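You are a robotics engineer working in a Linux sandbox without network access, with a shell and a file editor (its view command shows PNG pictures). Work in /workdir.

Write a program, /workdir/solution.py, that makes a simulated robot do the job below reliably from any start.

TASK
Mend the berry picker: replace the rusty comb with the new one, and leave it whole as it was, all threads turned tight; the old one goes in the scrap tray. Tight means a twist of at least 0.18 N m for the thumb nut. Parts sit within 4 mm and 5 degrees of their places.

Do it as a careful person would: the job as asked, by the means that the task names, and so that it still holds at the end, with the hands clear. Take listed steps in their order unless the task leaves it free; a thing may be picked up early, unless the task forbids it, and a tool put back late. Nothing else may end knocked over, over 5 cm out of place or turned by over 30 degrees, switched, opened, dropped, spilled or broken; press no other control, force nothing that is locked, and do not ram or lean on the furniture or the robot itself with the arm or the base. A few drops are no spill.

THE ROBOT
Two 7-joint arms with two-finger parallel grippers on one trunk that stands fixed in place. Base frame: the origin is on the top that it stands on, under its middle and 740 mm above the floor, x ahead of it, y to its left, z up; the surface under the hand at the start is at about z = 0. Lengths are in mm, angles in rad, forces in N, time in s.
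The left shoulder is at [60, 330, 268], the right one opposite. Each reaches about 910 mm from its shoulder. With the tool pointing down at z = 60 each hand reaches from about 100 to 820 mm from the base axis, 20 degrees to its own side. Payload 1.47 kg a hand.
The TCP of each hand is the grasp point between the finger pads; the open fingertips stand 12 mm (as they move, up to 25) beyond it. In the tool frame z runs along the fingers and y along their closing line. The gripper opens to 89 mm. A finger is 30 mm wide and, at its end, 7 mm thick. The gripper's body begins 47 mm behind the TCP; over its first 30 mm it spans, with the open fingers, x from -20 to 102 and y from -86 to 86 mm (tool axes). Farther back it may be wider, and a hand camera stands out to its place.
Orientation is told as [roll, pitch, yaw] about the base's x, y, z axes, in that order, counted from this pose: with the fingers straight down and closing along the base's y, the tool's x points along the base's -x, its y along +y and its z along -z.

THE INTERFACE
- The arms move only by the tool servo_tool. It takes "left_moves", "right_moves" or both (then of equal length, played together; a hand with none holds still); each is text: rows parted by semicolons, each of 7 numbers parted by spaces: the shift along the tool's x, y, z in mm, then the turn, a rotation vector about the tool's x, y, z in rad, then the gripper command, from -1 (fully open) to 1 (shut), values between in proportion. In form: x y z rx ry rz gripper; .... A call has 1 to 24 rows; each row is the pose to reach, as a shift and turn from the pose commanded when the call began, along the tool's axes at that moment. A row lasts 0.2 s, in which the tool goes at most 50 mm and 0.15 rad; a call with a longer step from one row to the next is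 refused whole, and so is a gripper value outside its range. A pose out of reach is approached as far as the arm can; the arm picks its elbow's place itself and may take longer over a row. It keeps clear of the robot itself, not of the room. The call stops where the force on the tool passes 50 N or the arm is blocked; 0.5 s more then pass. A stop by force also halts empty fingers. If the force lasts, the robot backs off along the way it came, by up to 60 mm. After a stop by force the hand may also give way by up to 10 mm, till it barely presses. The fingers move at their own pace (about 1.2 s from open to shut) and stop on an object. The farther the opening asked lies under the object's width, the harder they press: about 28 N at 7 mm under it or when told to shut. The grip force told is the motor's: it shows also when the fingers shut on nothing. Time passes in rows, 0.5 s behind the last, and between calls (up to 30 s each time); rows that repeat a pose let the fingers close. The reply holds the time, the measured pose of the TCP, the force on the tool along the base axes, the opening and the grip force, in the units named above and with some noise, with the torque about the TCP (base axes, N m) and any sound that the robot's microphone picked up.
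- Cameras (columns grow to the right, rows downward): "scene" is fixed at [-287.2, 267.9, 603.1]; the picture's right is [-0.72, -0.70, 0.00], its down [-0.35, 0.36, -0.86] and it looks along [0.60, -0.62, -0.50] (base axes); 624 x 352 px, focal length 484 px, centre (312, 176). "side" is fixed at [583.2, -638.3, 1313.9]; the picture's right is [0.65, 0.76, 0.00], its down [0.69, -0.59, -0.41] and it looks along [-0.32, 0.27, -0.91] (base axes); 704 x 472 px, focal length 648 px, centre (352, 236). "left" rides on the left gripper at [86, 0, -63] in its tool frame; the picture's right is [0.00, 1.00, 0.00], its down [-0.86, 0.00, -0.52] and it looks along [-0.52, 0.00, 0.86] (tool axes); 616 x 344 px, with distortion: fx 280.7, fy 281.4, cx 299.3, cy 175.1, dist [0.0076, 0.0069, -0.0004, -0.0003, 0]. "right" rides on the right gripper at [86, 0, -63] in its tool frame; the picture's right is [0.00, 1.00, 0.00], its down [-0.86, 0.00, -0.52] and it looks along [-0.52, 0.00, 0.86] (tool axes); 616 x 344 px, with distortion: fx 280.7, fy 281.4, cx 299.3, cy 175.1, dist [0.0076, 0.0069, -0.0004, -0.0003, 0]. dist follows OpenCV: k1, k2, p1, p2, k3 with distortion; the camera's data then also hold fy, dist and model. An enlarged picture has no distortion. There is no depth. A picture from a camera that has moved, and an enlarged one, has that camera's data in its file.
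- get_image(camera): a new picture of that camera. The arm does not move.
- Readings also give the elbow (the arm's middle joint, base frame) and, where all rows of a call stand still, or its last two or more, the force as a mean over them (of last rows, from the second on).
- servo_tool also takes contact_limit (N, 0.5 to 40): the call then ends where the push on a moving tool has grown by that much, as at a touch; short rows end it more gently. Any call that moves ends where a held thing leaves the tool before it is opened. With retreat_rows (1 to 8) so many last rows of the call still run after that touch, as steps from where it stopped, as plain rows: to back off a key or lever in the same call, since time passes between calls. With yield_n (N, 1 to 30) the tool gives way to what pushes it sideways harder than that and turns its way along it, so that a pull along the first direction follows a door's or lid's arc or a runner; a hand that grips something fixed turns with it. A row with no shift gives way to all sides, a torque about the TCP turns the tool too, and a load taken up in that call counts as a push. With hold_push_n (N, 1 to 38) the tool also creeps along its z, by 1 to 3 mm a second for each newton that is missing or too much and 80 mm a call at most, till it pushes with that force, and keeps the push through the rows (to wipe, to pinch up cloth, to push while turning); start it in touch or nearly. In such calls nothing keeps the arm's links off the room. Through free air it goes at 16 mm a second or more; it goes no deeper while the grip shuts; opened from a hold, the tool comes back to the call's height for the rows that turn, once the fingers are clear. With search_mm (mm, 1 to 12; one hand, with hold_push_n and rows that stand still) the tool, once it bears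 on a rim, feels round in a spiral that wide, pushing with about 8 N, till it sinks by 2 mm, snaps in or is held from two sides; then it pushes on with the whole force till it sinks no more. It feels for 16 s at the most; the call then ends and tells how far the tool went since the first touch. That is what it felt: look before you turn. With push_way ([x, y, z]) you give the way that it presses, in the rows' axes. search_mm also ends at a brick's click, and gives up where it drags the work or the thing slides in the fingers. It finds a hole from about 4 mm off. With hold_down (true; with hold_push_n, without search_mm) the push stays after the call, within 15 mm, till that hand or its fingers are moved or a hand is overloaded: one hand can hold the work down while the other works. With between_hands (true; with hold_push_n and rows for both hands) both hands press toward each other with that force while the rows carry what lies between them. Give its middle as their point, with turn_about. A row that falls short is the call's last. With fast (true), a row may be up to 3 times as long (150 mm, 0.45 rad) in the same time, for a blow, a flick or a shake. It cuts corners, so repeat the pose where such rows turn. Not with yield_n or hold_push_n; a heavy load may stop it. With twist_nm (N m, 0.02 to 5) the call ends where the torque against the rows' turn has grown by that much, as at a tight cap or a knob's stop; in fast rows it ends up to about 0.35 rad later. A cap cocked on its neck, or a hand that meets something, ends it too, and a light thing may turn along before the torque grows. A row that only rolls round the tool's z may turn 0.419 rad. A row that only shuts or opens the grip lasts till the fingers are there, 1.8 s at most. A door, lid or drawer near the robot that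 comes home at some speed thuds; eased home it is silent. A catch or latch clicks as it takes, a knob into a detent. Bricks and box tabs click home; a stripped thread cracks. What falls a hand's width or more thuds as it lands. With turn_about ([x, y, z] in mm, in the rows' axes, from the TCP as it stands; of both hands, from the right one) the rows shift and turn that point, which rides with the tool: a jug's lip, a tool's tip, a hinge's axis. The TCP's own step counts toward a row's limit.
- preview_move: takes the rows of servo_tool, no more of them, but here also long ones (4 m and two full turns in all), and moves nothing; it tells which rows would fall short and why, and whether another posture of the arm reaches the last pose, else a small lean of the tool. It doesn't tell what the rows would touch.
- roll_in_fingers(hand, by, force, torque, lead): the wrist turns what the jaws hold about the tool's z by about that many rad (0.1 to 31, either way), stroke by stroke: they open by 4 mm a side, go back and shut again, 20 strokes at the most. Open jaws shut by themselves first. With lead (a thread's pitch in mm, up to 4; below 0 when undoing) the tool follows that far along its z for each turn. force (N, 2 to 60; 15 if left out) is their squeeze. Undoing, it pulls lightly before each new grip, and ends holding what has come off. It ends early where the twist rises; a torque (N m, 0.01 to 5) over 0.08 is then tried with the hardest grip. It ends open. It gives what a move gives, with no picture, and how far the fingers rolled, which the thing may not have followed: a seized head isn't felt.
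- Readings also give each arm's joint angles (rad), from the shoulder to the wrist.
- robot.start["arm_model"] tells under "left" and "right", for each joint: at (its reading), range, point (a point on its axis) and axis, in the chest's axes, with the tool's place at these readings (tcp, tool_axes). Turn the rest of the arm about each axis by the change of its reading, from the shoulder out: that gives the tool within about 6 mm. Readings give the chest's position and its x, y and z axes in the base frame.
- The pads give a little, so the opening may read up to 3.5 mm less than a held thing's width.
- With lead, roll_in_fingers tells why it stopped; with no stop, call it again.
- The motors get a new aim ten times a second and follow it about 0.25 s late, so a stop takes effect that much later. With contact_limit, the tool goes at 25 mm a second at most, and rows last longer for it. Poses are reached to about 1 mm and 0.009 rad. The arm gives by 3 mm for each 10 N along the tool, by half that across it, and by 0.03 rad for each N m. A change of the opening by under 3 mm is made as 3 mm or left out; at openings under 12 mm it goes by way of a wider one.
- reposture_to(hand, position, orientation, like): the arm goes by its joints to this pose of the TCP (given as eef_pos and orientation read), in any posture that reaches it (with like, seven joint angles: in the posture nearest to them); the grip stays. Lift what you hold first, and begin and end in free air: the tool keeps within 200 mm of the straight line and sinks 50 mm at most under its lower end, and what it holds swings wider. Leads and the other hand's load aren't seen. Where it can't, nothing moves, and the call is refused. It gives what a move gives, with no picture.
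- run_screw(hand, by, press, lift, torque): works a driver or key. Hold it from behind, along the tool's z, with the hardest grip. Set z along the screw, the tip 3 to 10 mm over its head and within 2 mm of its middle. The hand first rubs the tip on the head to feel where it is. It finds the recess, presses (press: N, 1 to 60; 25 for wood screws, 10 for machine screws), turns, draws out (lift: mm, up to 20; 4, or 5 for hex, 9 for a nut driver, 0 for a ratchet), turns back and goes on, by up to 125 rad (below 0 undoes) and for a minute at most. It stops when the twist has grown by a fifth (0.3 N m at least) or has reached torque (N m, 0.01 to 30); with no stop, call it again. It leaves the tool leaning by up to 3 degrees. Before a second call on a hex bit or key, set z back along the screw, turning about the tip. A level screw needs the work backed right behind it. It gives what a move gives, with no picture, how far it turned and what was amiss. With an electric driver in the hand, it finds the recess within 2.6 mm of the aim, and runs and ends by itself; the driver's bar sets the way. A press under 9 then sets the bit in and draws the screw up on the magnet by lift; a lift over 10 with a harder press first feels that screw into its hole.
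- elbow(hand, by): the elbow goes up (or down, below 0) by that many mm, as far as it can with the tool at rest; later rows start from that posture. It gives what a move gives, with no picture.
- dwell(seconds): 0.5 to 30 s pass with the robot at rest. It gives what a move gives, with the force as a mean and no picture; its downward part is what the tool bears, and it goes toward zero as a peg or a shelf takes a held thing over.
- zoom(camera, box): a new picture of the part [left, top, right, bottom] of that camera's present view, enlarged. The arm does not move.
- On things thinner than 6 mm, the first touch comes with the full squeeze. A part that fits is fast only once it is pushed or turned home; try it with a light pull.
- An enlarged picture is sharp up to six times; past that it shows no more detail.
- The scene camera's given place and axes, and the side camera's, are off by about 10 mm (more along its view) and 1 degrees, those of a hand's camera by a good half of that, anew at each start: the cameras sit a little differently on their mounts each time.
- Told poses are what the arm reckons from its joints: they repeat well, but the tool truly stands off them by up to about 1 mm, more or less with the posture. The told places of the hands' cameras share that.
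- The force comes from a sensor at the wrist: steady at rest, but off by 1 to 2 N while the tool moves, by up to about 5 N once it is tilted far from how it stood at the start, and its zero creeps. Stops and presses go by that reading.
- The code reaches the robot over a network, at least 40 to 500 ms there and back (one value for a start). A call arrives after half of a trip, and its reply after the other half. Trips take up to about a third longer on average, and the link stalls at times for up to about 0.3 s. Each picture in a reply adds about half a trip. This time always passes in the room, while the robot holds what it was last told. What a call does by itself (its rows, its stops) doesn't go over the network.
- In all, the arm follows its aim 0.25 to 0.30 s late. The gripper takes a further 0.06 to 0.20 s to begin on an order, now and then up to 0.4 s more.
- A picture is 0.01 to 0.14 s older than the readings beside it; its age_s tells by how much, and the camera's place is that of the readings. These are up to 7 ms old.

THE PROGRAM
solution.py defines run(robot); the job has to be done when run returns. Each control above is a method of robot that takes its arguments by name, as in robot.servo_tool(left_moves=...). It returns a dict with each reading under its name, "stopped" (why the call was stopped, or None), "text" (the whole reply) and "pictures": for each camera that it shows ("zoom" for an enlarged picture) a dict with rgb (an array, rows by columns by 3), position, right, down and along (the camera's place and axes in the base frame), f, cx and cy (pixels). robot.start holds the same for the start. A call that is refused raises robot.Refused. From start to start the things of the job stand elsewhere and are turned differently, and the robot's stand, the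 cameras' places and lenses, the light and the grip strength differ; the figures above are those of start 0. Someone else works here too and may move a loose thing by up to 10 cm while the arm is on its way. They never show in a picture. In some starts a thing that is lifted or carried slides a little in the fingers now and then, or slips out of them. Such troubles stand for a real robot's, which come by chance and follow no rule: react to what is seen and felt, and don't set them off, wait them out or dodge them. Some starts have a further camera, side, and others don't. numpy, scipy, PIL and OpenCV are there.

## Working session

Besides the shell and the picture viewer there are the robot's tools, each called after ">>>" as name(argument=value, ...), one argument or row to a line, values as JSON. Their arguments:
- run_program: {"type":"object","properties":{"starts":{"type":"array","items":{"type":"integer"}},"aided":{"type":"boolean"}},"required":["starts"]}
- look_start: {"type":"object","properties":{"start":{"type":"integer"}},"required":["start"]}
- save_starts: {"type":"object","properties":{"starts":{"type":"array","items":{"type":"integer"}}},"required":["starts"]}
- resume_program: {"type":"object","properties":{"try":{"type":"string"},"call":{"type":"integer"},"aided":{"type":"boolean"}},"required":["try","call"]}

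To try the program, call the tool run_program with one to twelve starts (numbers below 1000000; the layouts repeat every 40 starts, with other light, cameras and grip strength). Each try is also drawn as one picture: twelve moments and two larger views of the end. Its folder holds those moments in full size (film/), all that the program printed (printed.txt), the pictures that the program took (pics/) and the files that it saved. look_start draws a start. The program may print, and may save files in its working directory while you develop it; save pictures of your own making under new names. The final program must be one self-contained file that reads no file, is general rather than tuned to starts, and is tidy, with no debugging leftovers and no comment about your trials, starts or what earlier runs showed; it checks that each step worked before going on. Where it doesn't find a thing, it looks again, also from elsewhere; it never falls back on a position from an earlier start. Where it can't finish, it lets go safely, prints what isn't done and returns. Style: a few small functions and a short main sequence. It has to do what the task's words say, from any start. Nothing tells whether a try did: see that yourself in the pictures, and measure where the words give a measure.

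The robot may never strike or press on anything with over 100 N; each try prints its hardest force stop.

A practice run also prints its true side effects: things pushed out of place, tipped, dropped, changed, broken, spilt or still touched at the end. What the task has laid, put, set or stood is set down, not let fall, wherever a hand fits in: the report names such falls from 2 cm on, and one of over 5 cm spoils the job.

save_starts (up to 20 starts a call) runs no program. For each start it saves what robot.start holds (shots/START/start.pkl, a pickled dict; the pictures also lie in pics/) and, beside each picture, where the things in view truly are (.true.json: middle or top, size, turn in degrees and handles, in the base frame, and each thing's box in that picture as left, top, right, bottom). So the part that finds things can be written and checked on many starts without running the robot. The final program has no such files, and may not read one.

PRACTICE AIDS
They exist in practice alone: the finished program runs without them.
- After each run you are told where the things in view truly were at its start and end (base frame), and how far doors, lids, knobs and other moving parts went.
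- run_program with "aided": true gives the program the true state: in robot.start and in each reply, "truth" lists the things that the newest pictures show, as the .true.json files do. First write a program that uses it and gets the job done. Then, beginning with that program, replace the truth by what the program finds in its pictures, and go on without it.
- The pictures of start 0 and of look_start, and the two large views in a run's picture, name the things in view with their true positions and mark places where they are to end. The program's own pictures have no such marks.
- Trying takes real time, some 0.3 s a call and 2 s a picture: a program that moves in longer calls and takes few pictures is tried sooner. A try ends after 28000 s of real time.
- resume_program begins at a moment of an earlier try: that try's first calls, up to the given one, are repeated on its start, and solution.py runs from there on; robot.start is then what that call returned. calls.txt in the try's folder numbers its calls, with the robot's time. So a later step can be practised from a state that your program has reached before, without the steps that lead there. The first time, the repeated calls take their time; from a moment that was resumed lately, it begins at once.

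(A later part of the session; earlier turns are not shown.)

View /tmp/m.png

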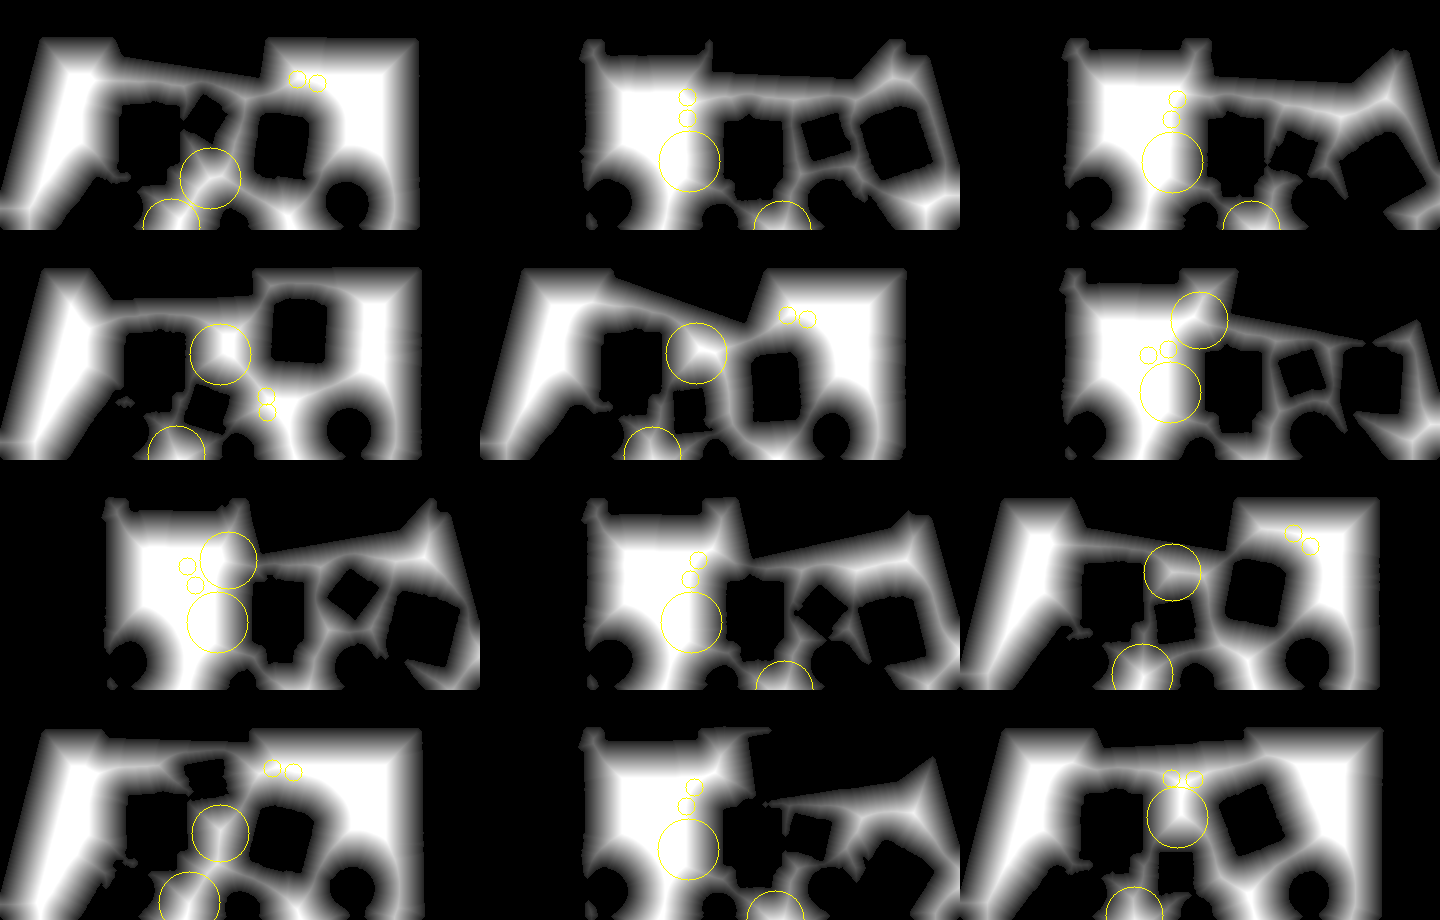

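```bash
cd /workdir && ls && cat build.sh && cat src/a_head.py src/b_see.py
```

```text
__pycache__
build.sh
dev
pics
runs
shots
solution.py
src
start0
tab.py
#!/bin/bash
# ./build.sh dev|final
cd /workdir
if [ "$1" = final ]; then cat src/a_head.py src/b_see.py src/c_arm.py src/d_job.py | grep -v '#D$' > solution.py
else cat src/a_head.py src/b_see.py src/c_arm.py src/d_job.py src/z_debug.py $2 > solution.py; fi
python3 -m py_compile solution.py && wc -l solution.py
"""Mends the berry picker: takes it apart, scraps the rusty comb and builds it up with the new one.

Lengths are in mm, angles in rad, forces in N. A part's pose is (x, y, yaw): the point midway
between its holes, and the way from there to its back, that is, away from the tines.
"""
import itertools
from dataclasses import dataclass, replace

import cv2
import numpy as np
from scipy import ndimage
from scipy.optimize import least_squares
from scipy.spatial.transform import Rotation

TURN = 2 * np.pi
DOWN = Rotation.from_matrix(np.diag([-1.0, 1.0, -1.0]))  # the tool at roll = pitch = yaw = 0
SPAN = 92.0           # from stud to stud
CLEAR = 190.0         # height of the TCP at which the fingers pass over everything on the table
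STROKE = TURN / 5     # what a nut is turned by in one grip: two of its ten flats
LEAD = 1.0            # the studs' thread
CELL = 3.0            # grid of the table maps
GRID = np.stack(np.meshgrid(np.arange(-30, 660, CELL), np.arange(-720, 720, CELL), indexing="ij"), -1)


class Trouble(Exception):
    """A step did not work out."""


@dataclass
class Part:
    """What a part looks like and how it is held."""
    name: str
    top: float             # height of its holes' rims over its underside
    rims: tuple = ()       # circles seen at a hole: radius, depth (of a sunk one only the far half shows)
    patches: tuple = ()    # colour, height, from x, to x, from |y|, to |y|
    holes: tuple = (-SPAN / 2, SPAN / 2)
    seat: float = 0.0      # height of its underside on the picker
    grip: tuple = (0, 0)   # the TCP when holding it: behind the holes, over its underside
    width: float = 0.0     # between the jaws
    turns: tuple = (0.0,)  # the yaws of the tool, counted from the part's, at which it can be held
    hollow: float = 0.0    # how far over its underside the studs first meet it
    travel: float = 108.0  # height of its underside while it is carried
    middle: float = 0.0    # how far behind the holes its middle lies
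    radius: float = 0.0    # what it takes up round its middle
    room: float = 105.0    # the free table that it and the hand need there
    likeness: float = 0.8  # the least match of its patches that is worth a closer look
    turn: float = 0.0      # the one of its turns at which it was last taken
    pose: np.ndarray = None
    level: float = 0.0     # the present height of its underside

    def rim_points(self, pose=None):
        x, y, yaw = self.pose if pose is None else pose
        return np.array([[*([x, y] + d * heading(yaw + TURN / 4)), self.level + self.top] for d in self.holes])


NEW_COMB = Part("new comb", top=14, rims=((4.05, 0),), seat=12, grip=(0, 31), width=30, middle=-42, radius=88,
                turns=(TURN / 4, -TURN / 4),
                patches=(("steel", 14, -13, 13, 0, 58), ("not wires", 14, -13, 13, 0, 58), ("wires", 4, -90, -20, 0, 48),
                         ("not steel", 7, 21, 33, 0, 58), ("not steel", 7, -15, 15, 66, 78)))
OLD_COMB = replace(NEW_COMB, name="rusty comb",
                   patches=(("rust", 14, -13, 13, 0, 58), ("not table", 4, -90, -20, 0, 48),
                            ("not rust", 7, 21, 45, 0, 58), ("not rust", 7, -15, 15, 66, 78)))
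NUT = Part("thumb nut", top=17, rims=((3.3, 0),), holes=(0.0,), seat=84, grip=(0, 28), width=28,
           turns=tuple(np.arange(10) * TURN / 10), travel=162, radius=28,
           patches=(("dark", 17, -10, 10, 0, 10), ("not dark", 8, -30, 30, 22, 30),
                    ("not dark", 8, 22, 30, 0, 22), ("not dark", 8, -30, -22, 0, 22)))
HANDLE = Part("handle", top=10, rims=((4.0, 0),), seat=74, grip=(30, 72), width=22, middle=47, radius=88, room=92,
              patches=(("wood", 10, -10, 10, 20, 60), ("wood", 64, -8, 100, 0, 9),
                       ("not wood", 5, -30, -20, 20, 60), ("not wood", 5, 20, 30, 35, 60)))
HOOD = Part("hood", top=62, rims=((4.3, 0), (4.2, 2)), seat=12, grip=(42, 89), width=14, hollow=60, middle=45, radius=95, room=100,
            patches=(("red", 62, -15, 105, 0, 62), ("red", 0, 20, 105, 0, 62))
            + tuple(("not red", z, *box) for z in (0, 62)
                    for box in ((-18, 108, 68, 80), (-33, -21, 0, 65), (111, 123, 0, 65))))
PICKER = Part("picker", top=101, rims=NUT.rims,
              patches=(("dark", 101, -9, 9, 37, 55), ("red", 74, 25, 100, 30, 60), ("wood", 138, -8, 100, 0, 9)))
STUDS = Part("studs", top=97, rims=((2.0, 0), (3.0, 1)))
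TRAY = Part("scrap tray", top=4, holes=(), likeness=0.9,
            patches=(("dark", 12, -76, 76, 0, 72), ("not dark", 12, -85, 85, 90, 102),
                     ("not dark", 12, 95, 107, 0, 80), ("not dark", 12, -107, -95, 0, 80)))


def heading(yaw):
    return np.array([np.cos(yaw), np.sin(yaw)])


def wrap(angle):
    return (angle + np.pi) % TURN - np.pi


def attitude(yaw, pitch=0.0):
    return Rotation.from_euler("xyz", [0.0, pitch, yaw]) * DOWN


def pose_between(holes, yaw):
    """The pose of a part with these holes; a single hole leaves the yaw as it is."""
    across = holes[-1] - holes[0]
    return np.array([*holes.mean(0)[:2], np.arctan2(-across[0], across[1]) if len(holes) > 1 else yaw])


# ---------------------------------------------------------------- seeing

class View:
    """A hand camera's picture. The fix (shift, turn) corrects the camera's told place."""

    def __init__(self, picture, fix):
        told = np.column_stack([picture[key] for key in ("right", "down", "along")])
        self.picture = picture
        self.axes = told @ Rotation.from_rotvec(fix[3:]).as_matrix()
        self.eye = picture["position"] + told @ fix[:3]
        self.focal = picture["f"]
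        self.centre = np.array([picture["cx"], picture["cy"]]) - 0.5

    def pixels(self, points):
        local = (points - self.eye) @ self.axes
        return local[..., :2] / np.maximum(local[..., 2:], 1.0) * self.focal + self.centre

    def plan(self, image, grid, z, border=cv2.BORDER_CONSTANT):
        """The image as it lies on a grid of points (x, y) at height z."""
        where = self.pixels(np.dstack([grid, np.full(grid.shape[:2], z)])).astype(np.float32)
        return cv2.remap(image.astype(np.float32), where, None, cv2.INTER_LINEAR, borderMode=border)


def colours(view):
    """How far each pixel has each of the job's colours, judged against the green of the table."""
    r, g, b = np.log(cv2.GaussianBlur(view.picture["rgb"].astype(np.float32), (0, 0), 0.8) + 10).transpose(2, 0, 1)
    green = g - (r + b) / 2
    table = green > min(0.07, np.percentile(green, 95))
    green, warm, light = (value - np.median(value[table]) for value in (green, r - b, g))

    def band(value, low, high, soft):
        return np.clip(np.minimum(value - low, high - value) / soft + 0.5, 0, 1)

    maps = {"table": band(green, -0.05, 0.1, 0.03) * band(warm, -0.2, 0.15, 0.05),
            "steel": band(green, -0.3, -0.07, 0.03) * band(warm, -0.3, 0.25, 0.1) * band(light, -0.3, 9, 0.2),
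            "dark": band(green, -0.3, -0.07, 0.03) * band(warm, -0.3, 0.2, 0.1) * band(light, -9, 0.25, 0.2),
            "wood": band(green, -0.2, -0.03, 0.03) * band(warm, 0.17, 0.5, 0.1) * band(light, -0.1, 9, 0.2),
            "rust": band(green, -0.36, -0.05, 0.05) * band(warm, 0.35, 9, 0.1),
            "red": band(green, -9, -0.33, 0.08)}
    size = 2 * round(4 * view.focal / view.eye[2]) + 1  # a little more than from tine to tine
    grey, small = np.log(view.picture["rgb"].mean(2, dtype=np.float32) + 10), (size, size)
    ripple = ndimage.grey_closing(grey, small) - ndimage.grey_opening(grey, small)
    maps["wires"] = band(ndimage.grey_opening(ripple, (2 * size + 1,) * 2), 0.2, 9, 0.15)
    return {**maps, **{"not " + name: 1 - value for name, value in maps.items()}}


def likely_poses(view, part):
    """The poses, best first, at which the picture has the part's colour patches."""
    maps = colours(view)
    plans = [view.plan(maps[colour], GRID, part.level + z) for colour, z, *_ in part.patches]
    yaws = np.arange(1 if len(part.holes) == 1 else 48) * TURN / 48
    dx, dy = np.mgrid[-50:51, -50:51] * CELL
    score = np.ones((len(yaws), *GRID.shape[:2]), np.float32)
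    for layer, yaw in zip(score, yaws):
        x, y = dx * np.cos(yaw) + dy * np.sin(yaw), abs(dy * np.cos(yaw) - dx * np.sin(yaw))
        for plan, (_, _, x0, x1, y0, y1) in zip(plans, part.patches):
            patch = ((x >= x0) & (x <= x1) & (y >= y0) & (y <= y1)).astype(np.float32)
            layer *= np.maximum(cv2.filter2D(plan, -1, patch / patch.sum(), borderType=cv2.BORDER_CONSTANT), 0)
    score = ndimage.gaussian_filter(score, (0.5, 1, 1), mode="wrap") ** (1 / len(plans))
    peaks = np.argwhere((score == ndimage.maximum_filter(score, (9, 13, 13), mode="wrap")) & (score > 0.55))
    return sorted(((score[k, i, j], np.array([*GRID[i, j], yaws[k]])) for k, i, j in peaks), key=lambda p: -p[0])


def rim_centres(view, point, rims, window, step=0.125):
    """The best (score, centre) of a hole's rims near a point, at the height of that point."""
    span = np.arange(-window - 6, window + 6, step)
    grid = np.stack(np.meshgrid(span, span, indexing="ij"), -1) + point[:2]
    plan = cv2.GaussianBlur(view.plan(view.picture["rgb"], grid, point[2], cv2.BORDER_REPLICATE), (0, 0), 1.5)
    slope = cv2.Sobel(plan, cv2.CV_32F, 0, 1) + 1j * cv2.Sobel(plan, cv2.CV_32F, 1, 0)
    edges = (slope ** 2).sum(2)  # doubled angles: a rim counts whether it is light or dark inside
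    strength = np.sqrt(abs(edges)) + 1e-3
    edges /= strength * (cv2.dilate(strength, np.ones((7, 7))) + 2 * np.median(strength))
    slant = complex(*(point - view.eye)[:2]) / (view.eye[2] - point[2])
    dx, dy = np.mgrid[-48:49, -48:49] * step
    kernel = np.zeros(dx.shape, complex)
    for radius, depth in rims:
        spoke = dx + 1j * dy + depth * slant
        shown = (spoke * slant.conjugate()).real >= 0 if depth else 1
        kernel += shown * np.exp(2j * np.angle(spoke) - 0.5 * ((abs(spoke) - radius) / step) ** 2)
    kernel /= abs(kernel).sum()
    score = cv2.filter2D(edges.real, -1, kernel.real) + cv2.filter2D(edges.imag, -1, kernel.imag)
    peaks = np.argwhere(score == ndimage.maximum_filter(score, 9))
    best = sorted(peaks, key=lambda p: -score[tuple(p)])[:6]
    return [(score[i, j], np.array([*grid[i, j], point[2]])) for i, j in best]


def holes_in(views, part, expected, window):
    """The part's holes, each from its own view and at the height expected, or None."""
    found = [rim_centres(view, point, part.rims, window) for view, point in zip(views, expected)]
    best, holes = 0.35, None
    for choice in itertools.product(*found):
        scores, centres = map(np.array, zip(*choice))
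        score = np.prod(np.maximum(scores, 0)) ** (1 / len(scores))
        if len(centres) == 2:
            score -= max(0, abs(np.linalg.norm(centres[1] - centres[0]) - SPAN) - 2) / 60
        if score > best:
            best, holes = score, centres
    log('  holes', part.name, '%.2f' % best, [[round(float(s), 2) for s, _ in f[:2]] for f in found], None if holes is None else (holes - expected)[:, :2].round(2).tolist(), None if holes is None else round(np.linalg.norm(holes[0] - holes[-1]), 2))  #D
    return holes


def camera_fix(sightings, guess):
    """The fix that makes all sightings (picture, pixel) of a pair of holes agree, and that pair."""
    def errors(x):
        fix, pair = x[:6], x[6:].reshape(2, 3)
        misses = []
        for sighting in sightings:
            for (picture, pixel), point in zip(sighting, pair):
                view = View(picture, fix)
                misses += list((view.pixels(point) - pixel) * np.linalg.norm(point - view.eye) / view.focal)
        return np.r_[np.array(misses) / 0.15, (np.linalg.norm(pair[1] - pair[0]) - SPAN) / 0.2,
                     (pair - guess)[:, 2] / 0.5, fix[:3] / 6, fix[3:] / 0.012]

    fit = least_squares(errors, np.r_[np.zeros(6), guess.ravel()], x_scale="jac")
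    fit = least_squares(errors, fit.x, x_scale="jac", loss="soft_l1", f_scale=2)
    log('  fix', len(sightings), fit.x[:3].round(2), (fit.x[3:6] * 1000).round(1), 'worst', (abs(fit.fun[:4 * len(sightings)]).max() * .15).round(2), fit.x[6:].round(2))  #D
    return fit.x[:6], fit.x[6:].reshape(2, 3)
```

```bash
cd /workdir && cat src/c_arm.py src/z_debug.py
```

```text
# ---------------------------------------------------------------- moving

class Arm:
    """One arm with its hand and camera; pos and rot are the pose that it was last told."""

    def __init__(self, robot, hand):
        self.robot, self.hand, self.side = robot, hand, 1 if hand == "left" else -1
        self.shoulder = np.array(robot.start["arm_model"][hand]["point"][0][:2])
        self.reply, self.grip, self.fix, self.held = robot.start, -1.0, np.zeros(6), None
        self.pos, self.rot = self.measured()
        self.first = (self.pos, self.rot, robot.start["pictures"][hand])

    def read(self, name):
        return np.array(self.reply[f"{self.hand}_{name}"], float)

    def measured(self):
        return self.read("eef_pos"), Rotation.from_euler("xyz", self.read("orientation")) * DOWN

    @property
    def yaw(self):
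        return (self.rot * DOWN).as_euler("xyz")[2]

    def rest(self):
        self.reply = self.robot.dwell(seconds=0.5)

    def take_stock(self):
        """Comes to rest and counts on from the measured pose."""
        self.rest()
        self.pos, self.rot = self.measured()

    def polar(self, pos, yaw):
        """Reach, bearing and height from the shoulder, and the wrist's turn, whose stop is at 0."""
        dx, dy = pos[:2] - self.shoulder
        return np.array([np.hypot(dx, dy), np.arctan2(dy, dx), pos[2], (yaw - np.arctan2(dy, dx)) % TURN])

    def path(self, pos, yaw, pitch, step):
        """Poses that lead round the shoulder to the goal and keep the wrist off its stop."""
        start = np.r_[self.polar(self.pos, self.yaw), (self.rot * DOWN).as_euler("xyz")[1]]
        goal = np.r_[self.polar(np.array(pos), yaw), pitch]
        reach, bearing, rise, wrist, tilt = goal - start
        length = np.linalg.norm([reach, bearing * max(start[0], goal[0]), rise])
        count = int(max(length / step, np.hypot(bearing + wrist, tilt) / 0.13)) + 1
        return [(np.r_[self.shoulder + r * heading(b), z], attitude(b + w, t))
                for r, b, z, w, t in np.linspace(start, goal, count + 1)[1:]]

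    def moves(self, poses, grips=None):
        back = self.rot.inv()
        rows = [[*back.apply(pos - self.pos), *(back * rot).as_rotvec(), grip]
                for (pos, rot), grip in zip(poses, grips or itertools.repeat(self.grip))]
        return {self.hand + "_moves": "; ".join(" ".join(f"{value:.4f}" for value in row) for row in rows)}

    def run(self, poses, grips=None, **options):
        """Goes through the poses; tells whether it got to the last one."""
        for i in range(0, len(poses), 24):
            self.reply = self.robot.servo_tool(**self.moves(poses[i:i + 24], grips), **options)
            self.pos, self.rot = poses[i:i + 24][-1]
            pos, rot = self.measured()
            if self.reply["stopped"] or np.linalg.norm(pos - self.pos) > 4 or (rot * self.rot.inv()).magnitude() > 0.05:
                log('  stop', self.hand, brief(self))  #D
                self.take_stock()
                return False
        return True

    def go(self, pos, yaw, pitch=0.0):
        if not self.run(self.path(pos, yaw, pitch, 30 if self.held else 45)):
            raise Trouble(f"the {self.hand} hand did not get to {np.round(pos)}")

    def go_exactly(self, pos, yaw):
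        for _ in range(3):
            self.go(pos, yaw)
            self.take_stock()
            log('  exact', (self.pos - pos).round(2), (self.rot * attitude(yaw).inv()).as_rotvec().round(3))  #D
            if np.linalg.norm((self.pos - pos)[:2]) < 0.25 and (self.rot * attitude(yaw).inv()).magnitude() < 0.004:
                return

    def line(self, pos, step):
        count = int(np.linalg.norm(pos - self.pos) / step) + 1
        return [(point, self.rot) for point in np.linspace(self.pos, pos, count + 1)[1:]]

    def to_height(self, z):
        if not self.run(self.line(np.r_[self.pos[:2], z], 30)):
            raise Trouble(f"the {self.hand} hand did not get to a height of {z:.0f}")

    def feel_to(self, z, step, force=3.0):
        """Moves up or down until something resists; tells whether the way was free."""
        free = self.run(self.line(np.r_[self.pos[:2], z], step), contact_limit=force)
        log('  feel', round(z, 1), free, brief(self))  #D
        return free

    def jaws(self, opening):
        self.grip = max(-1.0, 1 - opening / 44.4)
        self.run([(self.pos, self.rot)] * 2)

    def reaches(self, pos, yaw):
        """Whether the hand can get to this pose from above."""
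        if not 0.25 < self.polar(pos, yaw)[3] < TURN - 0.25:
            return False
        poses = self.path([*pos[:2], CLEAR], yaw, 0.0, 45)[::-4][::-1] + [(pos, attitude(yaw))]
        return "fall short" not in self.robot.preview_move(**self.moves(poses))["text"]

    def swing(self, pos, yaw, joints):
        self.reply = self.robot.reposture_to(hand=self.hand, position=pos, orientation=[0, 0, yaw], like=joints)
        self.pos, self.rot = self.measured()

    def park(self):
        """Swings out to the side, with the bulge of the shoulder turned away from the table."""
        self.to_height(420)
        self.run(self.line(np.array([350, 600 * self.side, 420]), 45))
        self.swing([315, 837 * self.side, 420], -1.07 * self.side, [1.55, -0.35, -2.6, 1.3, 0, 1.5, 1.0])

    def get_ready(self):
        """Takes a posture with the elbow up and the wrist in the middle of its range."""
        self.to_height(420)
        self.swing([350, 200 * self.side, 400], np.pi, [0.4, -0.5, 0, 2.0, 0, 1.5, 0.4])

    def look_out(self, x, y):
        """A wide view of the table from high up."""
        self.to_height(max(self.pos[2], 300))
        self.go([x, y, 380], np.pi, 0.3)
        return View(self.robot.get_image(camera=self.hand)["pictures"][self.hand], self.fix)

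    def look_at(self, points, window):
        """An enlarged view of each point."""
        self.rest()
        (pos, rot), (first_pos, first_rot, first_picture) = self.measured(), self.first
        views = []
        for point in points:
            corners = point + (window + 6) * np.array([[1, 1, 0], [1, -1, 0], [-1, 1, 0], [-1, -1, 0]])
            pixels = View(first_picture, self.fix).pixels((first_rot * rot.inv()).apply(corners - pos) + first_pos)
            size = np.array(first_picture["rgb"].shape[1::-1])
            box = np.r_[np.clip(pixels.min(0), 0, size - 20), np.clip(pixels.max(0), 20, size)]
            views.append(View(self.robot.zoom(camera=self.hand, box=[int(v) for v in box])["pictures"]["zoom"], self.fix))
            keep(views[-1], point)  #D
        return views


# ---- debugging aids (not in the final program)
import pickle as _pickle
np.set_printoptions(suppress=True, linewidth=220)
_LOG = open('log.txt', 'w'); _S = {'n': 0, 'calls': 0, 't': 0, 'truth': None}
def log(*a):
    print('%4d %6.1f' % (_S['calls'], _S['t']), *a, file=_LOG, flush=True)
def step(name):
    log('==', name)
def brief(arm):
    r, h = arm.reply, arm.hand
    ex = [l for l in r['text'].split('\n') if not l.startswith(('left_', 'right_', 'chest', 'time_s')) and 'joints allow' not in l]
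    return f"{r[h+'_eef_pos']} {r[h+'_orientation']} F{r[h+'_force']} T{r[h+'_ft_torque']} w{r[h+'_width']} g{r[h+'_finger_force']} " + ' | '.join(ex)
def keep(view, point):
    _S['n'] += 1
    _pickle.dump(dict(pic=view.picture, eye=view.eye, axes=view.axes, point=point, call=_S['calls']), open('z%04d.pkl' % _S['calls'], 'wb'))
class _Spy:
    def __init__(self, robot): self.robot, self.start, self.Refused = robot, robot.start, robot.Refused
    def __getattr__(self, name):
        def call(**kw):
            _S['calls'] += 1
            r = getattr(self.robot, name)(**kw)
            _S['t'] = r.get('time_s', _S['t'])
            if r.get('truth'):
                T = {}
                for t in r['truth']:
                    if 'centre' in t and not t['name'].startswith(('berry', 'picker leaf')):
                        k = (t['name'], tuple(t['centre']), t['yaw'], t['tilt'])
                        if k not in _S.setdefault('seen', set()): _S['seen'].add(k); log('     TRUE', *k)
            if 'sound' in r.get('text', '') or 'thud' in r.get('text', ''): log('     SOUND', [l for l in r['text'].split('\n') if 'sound' in l or 'thud' in l])
            return r
        return call
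_run = run
def run(robot):
    import traceback
    try:
        _run(_Spy(robot))
    except Exception:
        log(traceback.format_exc()); print(traceback.format_exc()[-400:])
    log('== end')
```

```bash
cd /workdir && cat src/d_job.py
```

```text
# ---------------------------------------------------------------- finding

def lookouts(arm, part):
    """Wide views of the table, beginning near where the part was last seen."""
    near = -150 * arm.side if part.pose is None else part.pose[1]
    for x in (330, 280):
        for y in sorted(arm.side * np.arange(-150, 601, 150), key=lambda y: abs(y - near)):
            yield arm.look_out(x, y)


def guesses(arm, part):
    """Where the part may be: where it was last seen, then wherever a wide view shows its like."""
    if part.pose is not None:
        yield part.pose
    for view in lookouts(arm, part):
        log('  lookout', part.name, [(round(float(s), 2), p.round(2).tolist()) for s, p in likely_poses(view, part)[:4]])  #D
        yield from (pose for score, pose in likely_poses(view, part)[:4] if score > part.likeness)


def sight(arm, part, window):
    """Measures the part's pose by its holes, from where the hand is; tells whether it saw them."""
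    expected = part.rim_points()
    holes = holes_in(arm.look_at(expected, window), part, expected, window)
    if holes is not None:
        part.pose = pose_between(holes, part.pose[2])
    return holes is not None


def calibrate(arm, mark):
    """Looks at a pair of holes or studs from all sides, which shows how the camera truly sits."""
    pair, shots = mark.rim_points(), []
    for turn, z, back in ((2, 250, 0), (2, 180, 30), (1, 215, -20), (1, 280, -10), (0, 260, 60), (0, 175, 20)):
        yaw = mark.pose[2] + arm.side * turn * TURN / 4
        arm.go([*(mark.pose[:2] + back * heading(yaw)), z], yaw)
        shots.append([view.picture for view in arm.look_at(pair, 20)])
    for window in (20, 4):
        sightings = []
        for views in ([View(picture, arm.fix) for picture in shot] for shot in shots):
            holes = holes_in(views, mark, pair, window)
            if holes is not None:
                sightings.append([(view.picture, view.pixels(hole)) for view, hole in zip(views, holes)])
        if len(sightings) < 3:
            return False
        arm.fix, pair = camera_fix(sightings, np.c_[pair[:, :2], [mark.top] * 2])
    mark.pose = pose_between(pair, 0)
    return len(sightings) >= 5


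def sight_studs(arm, yaw):
    """Measures the studs anew, as the sole has play in its frame."""
    for back, z, window in ((20, CLEAR, 5), (0, CLEAR + 30, 8), (50, CLEAR, 12)):
        arm.go([*(STUDS.pose[:2] + back * heading(yaw)), z], yaw)
        if sight(arm, STUDS, window):
            return
    raise Trouble("the studs are not to be seen")


class Table:
    """A map of the free table."""

    def __init__(self, views):
        free = np.max([view.plan(colours(view)["table"], GRID, 0) for view in views], 0) > 0.5
        free = ndimage.binary_opening(ndimage.median_filter(free, 3), iterations=3)
        self.room = ndimage.distance_transform_edt(free) * CELL
        self.taken = []

    def room_at(self, point):
        i, j = np.clip((point - GRID[0, 0]) / CELL, 0, np.array(GRID.shape[:2]) - 1).astype(int)
        return self.room[i, j]

    def reserve(self, arm, part):
        """A pose for the part on free table, in easy reach and near the picker."""
        reach = np.linalg.norm(GRID - arm.shoulder, axis=2)
        spare = np.min([self.room - part.room, reach - 260, 640 - reach]
                       + [np.linalg.norm(GRID - spot, axis=2) - radius - part.radius for spot, radius in self.taken], 0)
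        best = np.unravel_index(np.argmax(20 * np.minimum(spare, 5) - np.linalg.norm(GRID - STUDS.pose[:2], axis=2)), reach.shape)
        if spare[best] < -10:
            raise Trouble(f"there is no room for the {part.name}")
        self.taken.append((GRID[best], part.radius))
        yaw = STUDS.pose[2] + arm.polar(np.r_[GRID[best], 0], 0)[1] - arm.polar(STUDS.pose, 0)[1]
        log('  spot', part.name, GRID[best], round(yaw, 2), spare[best].round())  #D
        return np.r_[GRID[best] - part.middle * heading(yaw), yaw]


# ---------------------------------------------------------------- handling

def grip_point(part, pose, level):
    return np.r_[pose[:2] + part.grip[0] * heading(pose[2]), level + part.grip[1]]


def way_to_hold(arm, table, part):
    """The turn and skew of the best grip in reach. Jaws that come askew turn the part as they shut."""
    pos = grip_point(part, part.pose, part.level)

    def cost(way):
        yaw = part.pose[2] + sum(way)
        return 300 * abs(way[1]) - min(table.room_at(pos[:2] - 125 * heading(yaw)), 40) + 5 * abs(arm.polar(pos, yaw)[3] - np.pi)

    for turn, skew in sorted(itertools.product(part.turns, (0, 0.25, -0.25, 0.5, -0.5, 0.75, -0.75)), key=cost):
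        if arm.reaches(pos, part.pose[2] + turn + skew):
            log('  way', part.name, round(turn, 2), skew)  #D
            return turn, skew
    return None


def hover(arm, table, part):
    """Finds a loose part and comes down over it, looking twice; gives the way to hold it."""
    for part.pose in guesses(arm, part):
        way = way_to_hold(arm, table, part)
        if way is None:
            continue
        arm.jaws(part.width + 20 + 55 * abs(way[1]))
        for z, window in ((CLEAR, 14), (part.level + part.grip[1] + 45, 5)):
            arm.go([*grip_point(part, part.pose, 0)[:2], max(z, min(arm.pos[2], CLEAR))], part.pose[2] + sum(way))
            arm.to_height(z)
            if not sight(arm, part, window):
                arm.to_height(CLEAR)
                break
        else:
            return way
    raise Trouble(f"the {part.name} is not to be found within reach")


def grasp(arm, part, turn, skew=0.0):
    """Comes down round the part and shuts the jaws on it."""
    pos, yaw = grip_point(part, part.pose, part.level), part.pose[2] + turn + skew
    arm.jaws(part.width + (8 if part.level == NUT.seat else 16) + 65 * abs(skew))
    arm.go([*pos[:2], arm.pos[2]], yaw)
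    arm.go_exactly(pos + [0, 0, 30], yaw)
    if not arm.feel_to(pos[2], 3) and arm.pos[2] > pos[2] + 2:
        raise Trouble(f"something is in the way at the {part.name}")
    arm.jaws(0)
    log('  grasp', part.name, brief(arm))  #D
    if abs(arm.read("width") - part.width + 0.5) > 2.5:
        raise Trouble(f"the jaws did not shut squarely on the {part.name}")
    arm.held, part.turn = part, turn


def in_hand(arm, part):
    """The part's pose as it now sits in the fingers, and the height of its underside."""
    arm.take_stock()
    yaw = arm.yaw - part.turn
    held = replace(part, pose=np.r_[arm.pos[:2] - part.grip[0] * heading(yaw), yaw], level=arm.pos[2] - part.grip[1])
    expected = held.rim_points()
    views = arm.look_at(expected, 6)
    holes = holes_in(views, held, expected, 6)
    if holes is None or arm.read("width") < part.width - 4:
        raise Trouble(f"the {part.name} has slipped")
    if len(holes) == 2:
        holes = views[0].eye + (holes - views[0].eye) * SPAN / np.linalg.norm(holes[1] - holes[0])
    log('  in hand', part.name, arm.rot.inv().apply(holes - expected).round(2).tolist(), brief(arm))  #D
    return pose_between(holes, yaw), holes[:, 2].mean() - part.top


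def carry(arm, pose, level):
    """Brings the held part over a pose, with its underside at that level."""
    part = arm.held
    arm.go(grip_point(part, pose, level), pose[2] + part.turn)
    if arm.read("width") < part.width - 4:
        raise Trouble(f"the {part.name} has slipped")


def lower(arm, level):
    """Lowers the held part until it bears; tells whether that is at this level."""
    z = level + arm.held.grip[1]
    if arm.feel_to(z + 6, 5, 4):
        arm.feel_to(z - 3, 1.2)
    return arm.pos[2] < z + 4


def release(arm, pose, level):
    part, arm.held = arm.held, None
    part.pose, part.level = pose, level
    arm.jaws(part.width + 9)
    arm.to_height(CLEAR)


def set_down(arm, pose, level=0.0):
    carry(arm, pose, arm.held.travel)
    arm.to_height(level + arm.held.grip[1] + 30)
    if not lower(arm, level):
        raise Trouble(f"something is in the way of the {arm.held.name}")
    release(arm, pose, level)


def pick_up(arm, table, part):
    grasp(arm, part, *hover(arm, table, part))
    arm.to_height(part.travel + part.grip[1])


def lift_off(arm, table, part):
    """Takes a part off the studs."""
    part.pose, part.level = STUDS.pose, part.seat
    turn, _ = way_to_hold(arm, table, part)
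    sight_studs(arm, STUDS.pose[2] + turn)
    part.pose = STUDS.pose
    grasp(arm, part, turn)
    in_hand(arm, part)  #D
    arm.to_height(arm.pos[2] + 4)
    if not arm.feel_to(STUDS.top + 2 + part.grip[1] - part.hollow, 5, 5):
        raise Trouble(f"the {part.name} sticks on the studs")
    arm.to_height(part.travel + part.grip[1])
    in_hand(arm, part)  #D


def thread_on(arm, part, target):
    """Lowers the held part's holes over the studs; tells whether they went in."""
    carry(arm, target, part.travel)
    carry(arm, target, STUDS.top + 4 - part.hollow)
    pose, level = in_hand(arm, part)
    turn = wrap(target[2] - pose[2]) if len(part.holes) == 2 else 0.0
    pos = np.r_[target[:2], STUDS.top + 2 - part.hollow] + Rotation.from_euler("z", turn).apply(arm.pos - np.r_[pose[:2], level])
    arm.go_exactly(pos, arm.yaw + turn)
    return arm.feel_to(pos[2] - 7.5, 1.0, 2.5)


def mount(arm, table, part):
    """Fetches a part and puts it on the studs."""
    sight_studs(arm, STUDS.pose[2] + (arm.side * TURN / 4 if part.turns[0] else 0))
    pick_up(arm, table, part)
    over = np.r_[STUDS.pose[:2] + 45 * heading(STUDS.pose[2]), arm.pos[2]]
    if part.turns[0]:
        arm.go(over, arm.polar(arm.pos, arm.yaw)[3] + arm.polar(over, 0)[1])
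        arm.go(over, STUDS.pose[2] + part.turn)
    if not (thread_on(arm, part, STUDS.pose) and lower(arm, part.seat)):
        raise Trouble(f"the {part.name} did not go onto the studs")
    release(arm, STUDS.pose, part.seat)


def find_tray(arm):
    for view in lookouts(arm, TRAY):
        log('  lookout tray', [(round(float(s), 2), p.round(2).tolist()) for s, p in likely_poses(view, TRAY)[:2]])  #D
        for score, pose in likely_poses(view, TRAY)[:1]:
            if score > TRAY.likeness:
                TRAY.pose = pose
                return
    raise Trouble("the scrap tray is not to be found")


def lay_in_tray(arm):
    comb = arm.held
    for yaw in sorted(TRAY.pose[2] + np.arange(4) * TURN / 4, key=lambda yaw: abs(wrap(yaw + comb.turn - arm.yaw))):
        pose = np.r_[TRAY.pose[:2] + 36 * heading(yaw), yaw]
        if arm.reaches(grip_point(comb, pose, TRAY.top), yaw + comb.turn):
            return set_down(arm, pose, TRAY.top)
    raise Trouble("the scrap tray is out of reach")


# ---------------------------------------------------------------- the nuts

def nut_yaw(arm):
    """The yaw at which the fingers pass beside the handle and the wrist has most room."""
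    return min((STUDS.pose[2] + turn for turn in (TURN / 4, -TURN / 4)),
               key=lambda yaw: abs(arm.polar(STUDS.pose, yaw)[3] - np.pi))


def take_hold(arm, nut, way):
    """Takes a nut on its stud, with the wrist at the start of a stroke that way (1 is up)."""
    arm.go([*nut.pose[:2], CLEAR], nut_yaw(arm))
    if not sight(arm, nut, 6):
        raise Trouble("the nut is not on its stud")
    grasp(arm, nut, nut_yaw(arm) - way * STROKE / 2 - nut.pose[2])


def spin(arm, way, **options):
    """Three strokes that turn the nut up (1) or down (-1); tells whether nothing stopped them."""
    pos, rot, poses = arm.pos, arm.rot, []
    for _ in range(3):
        end = np.r_[pos[:2], max(pos[2] + way * LEAD * STROKE / TURN, NUT.seat + NUT.grip[1] - 0.5)]
        turned = [Rotation.from_euler("z", way * (STROKE - 0.002) * k / 3) * rot for k in range(4)]
        poses += list(zip(np.linspace(pos, end, 4), turned)) + [(end, r) for r in turned[::-1]]
        pos = end
    arm.grip = 1 - (NUT.width + 8) / 44.4
    free = arm.run(poses, ([1.0] * 4 + [arm.grip] * 4) * 3, **options)
    log('  spin', free, brief(arm))  #D
    return free


def comes_free(arm):
    """Pulls lightly at the nut; the hand stays up if it came along."""
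    arm.jaws(0)
    arm.rest()
    z, before = arm.pos[2], arm.read("force")[2]
    arm.to_height(z + 2.5)
    arm.rest()
    log('  pull', before, brief(arm))  #D
    if before - arm.read("force")[2] < 2.5 and arm.feel_to(z + 12, 2):
        return True
    arm.to_height(z)
    return False


def unscrew(arm, nut):
    take_hold(arm, nut, 1)
    for count in range(16):
        if not spin(arm, 1):
            break
        if count >= 10 and comes_free(arm):
            arm.to_height(CLEAR)
            in_hand(arm, nut)  #D
            return
    raise Trouble("the nut does not come off")


def start_nut(arm, table, nut, index):
    """Fetches a nut and sets it on a stud, where it rests on the first turn of the thread."""
    sight_studs(arm, nut_yaw(arm))
    target = np.r_[STUDS.rim_points()[index, :2], nut_yaw(arm)]
    pick_up(arm, table, nut)
    nut.turn = 0.0
    if not thread_on(arm, nut, target):
        arm.run([(arm.pos, arm.rot)] * 2, hold_push_n=8, search_mm=4)
        log('  search', brief(arm))  #D
        arm.take_stock()
    if arm.pos[2] > STUDS.top + nut.grip[1] - 4.5:
        raise Trouble("the nut did not go onto its stud")
    release(arm, np.r_[arm.pos[:2], target[2]], nut.seat + 6)


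def tighten(arm, nut):
    take_hold(arm, nut, -1)
    arm.held = None
    if all(spin(arm, -1, twist_nm=0.12) for _ in range(15)):
        raise Trouble("the nut does not come down on the handle")
    nut.level = nut.seat
    for _ in range(2):
        arm.jaws(nut.width + 8)
        arm.go(grip_point(nut, nut.pose, nut.seat), nut_yaw(arm) + 0.4)
        arm.reply = arm.robot.roll_in_fingers(hand=arm.hand, by=0.8, force=30, torque=0.4, lead=LEAD)
        log('  roll', brief(arm))  #D
        arm.take_stock()
    arm.to_height(CLEAR)


# ---------------------------------------------------------------- the job

def hand_over(working, waiting):
    if waiting is not working:
        working.park()
        waiting.get_ready()


def run(robot):
    arm, other = sorted((Arm(robot, "left"), Arm(robot, "right")), key=lambda a: abs(a.pos[1]))
    hand_over(other, arm)
    step('survey')  #D
    for PICKER.pose in guesses(arm, PICKER):
        if calibrate(arm, PICKER):
            break
    STUDS.pose = PICKER.pose
    views = [arm.look_out(330, arm.side * y) for y in (-150, 50, 250)]
    table = Table(views)
    NEW_COMB.pose = likely_poses(views[0], NEW_COMB)[0][1]
    TRAY.pose = likely_poses(views[0], TRAY)[0][1]
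    nuts = [replace(NUT, pose=np.r_[point[:2], 0], level=NUT.seat) for point in STUDS.rim_points()]
    spots = [table.reserve(arm, part) for part in (HOOD, HANDLE, *nuts)]
    for nut, spot in zip(nuts, spots[2:]):
        step('nut off')  #D
        unscrew(arm, nut)
        set_down(arm, spot)
    for part, spot in ((HANDLE, spots[1]), (HOOD, spots[0])):
        step(part.name + ' off')  #D
        lift_off(arm, table, part)
        set_down(arm, spot)
    step('scrap')  #D
    scrapper = min((arm, other), key=lambda a: np.linalg.norm(TRAY.pose[:2] - a.shoulder))
    hand_over(arm, scrapper)
    if scrapper is not arm:
        calibrate(scrapper, STUDS)
    find_tray(scrapper)
    lift_off(scrapper, table, OLD_COMB)
    lay_in_tray(scrapper)
    hand_over(scrapper, arm)
    for part in (NEW_COMB, HOOD, HANDLE):
        step(part.name + ' on')  #D
        mount(arm, table, part)
    for index, nut in enumerate(nuts):
        step('nut on')  #D
        start_nut(arm, table, nut, index)
        tighten(arm, nut)
    arm.look_out(330, 0)
```

```bash
cd /workdir; cat dev/t6.py; cat tab.py; cat dev/pm.py; ls runs | tail -30
```

```text
import sys,glob,pickle,time,os; sys.path.insert(0,'.'); import tab
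exec(''.join(open(f'src/{n}.py').read() for n in ('a_head','b_see','c_arm','d_job'))); log=print
np.set_printoptions(precision=2,suppress=True,linewidth=200); tiles=[]
class R: pass
for d in sorted(glob.glob('runs/017_*')):
    s=int(d[14:]); T={t['name']:t for t in tab.truth(s)}; r=R(); r.start=pickle.load(open(f'shots/{s}/start.pkl','rb'))
    STUDS.pose=np.array([T['picker sole']['centre'][0]-45,T['picker sole']['centre'][1],0]); arm=Arm(r,'left' if STUDS.pose[1]<0 else 'right')
    t=Table([View(pickle.load(open(f'{d}/survey{k}.pkl','rb'))['pic'],np.zeros(6)) for k in range(3)]); print(s)
    for p in (HOOD,HANDLE,NUT,NUT): t.reserve(arm,p)
    im=np.dstack([np.clip(t.room*2,0,255)*(t.room>0)+30*(t.room>0)]*3).clip(0,255).astype(np.uint8).copy()
    for c,rad in t.taken: i,j=((c-GRID[0,0])/CELL).astype(int); cv2.circle(im,(int(j),int(i)),int(rad/CELL),(0,255,255),1)
    tiles.append(im[::-1,::-1])
cv2.imwrite('/tmp/m.png',np.vstack([np.hstack(tiles[i:i+3]) for i in range(0,len(tiles),3)]))
import json,glob,pickle
def truth(s):
    th={}
    for f in sorted(glob.glob(f'shots/{s}/pics/*.true.json')):
        for t in json.load(open(f))['things']:
            if 'centre' in t:
                th[(t['name'],tuple(t['centre']))]=t
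    return list(th.values())
if __name__=='__main__':
  for s in range(40):
    T=truth(s)
    d=pickle.load(open(f'shots/{s}/start.pkl','rb'))
    def g(n): return ' '.join('(%d,%d,%d|%d)'%(*t['centre'],t['yaw']) for t in T if t['name']==n)
    print(s,'sole',g('picker sole'),'new',g('new comb'),'tray',g('scrap tray'),'leaf',g('picker leaflet'),'nuts',g('thumb nut'),'pun',g('berry punnet'))
    print('     L',d['left_eef_pos'],'R',d['right_eef_pos'],list(d['pictures']),d['chest position'], set(t['name'] for t in T)-{'picker sole','new comb','scrap tray','picker leaflet','thumb nut','berry punnet','rusty comb','picker hood','picker handle'}, [t['size'] for t in T if t['name'] in('picker sole','new comb')])
import sys,pickle,cv2,numpy as np
out,cols,scale=sys.argv[1],int(sys.argv[2]),float(sys.argv[3]); T=[]
for f in sys.argv[4:]:
    if f.endswith('.pkl'):
        d=pickle.load(open(f,'rb')); im=(d['pic'] if 'pic' in d else d)['rgb'][...,::-1]
    else: im=cv2.imread(f)
    im=cv2.resize(im,(int(624*scale),int(352*scale)),interpolation=cv2.INTER_AREA).copy()
    cv2.putText(im,'/'.join(f.split('/')[1:]).replace('start','s').replace('pics/','')[:-4],(3,12),0,.4,(0,255,255),1); T.append(im)
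while len(T)%cols: T.append(0*T[0])
cv2.imwrite(out,np.vstack([np.hstack(T[i:i+cols]) for i in range(0,len(T),cols)]))
002_start1
004_start0
005_start0
006_start0
007_start0
008_start0
009_start0
010_start22
010_start8
011_start22
012_start22
013_start8
014_start0
015_start0
016_start0
017_start13
017_start14
017_start17
017_start21
017_start22
017_start27
017_start33
017_start34
017_start35
017_start6
017_start8
017_start9
```

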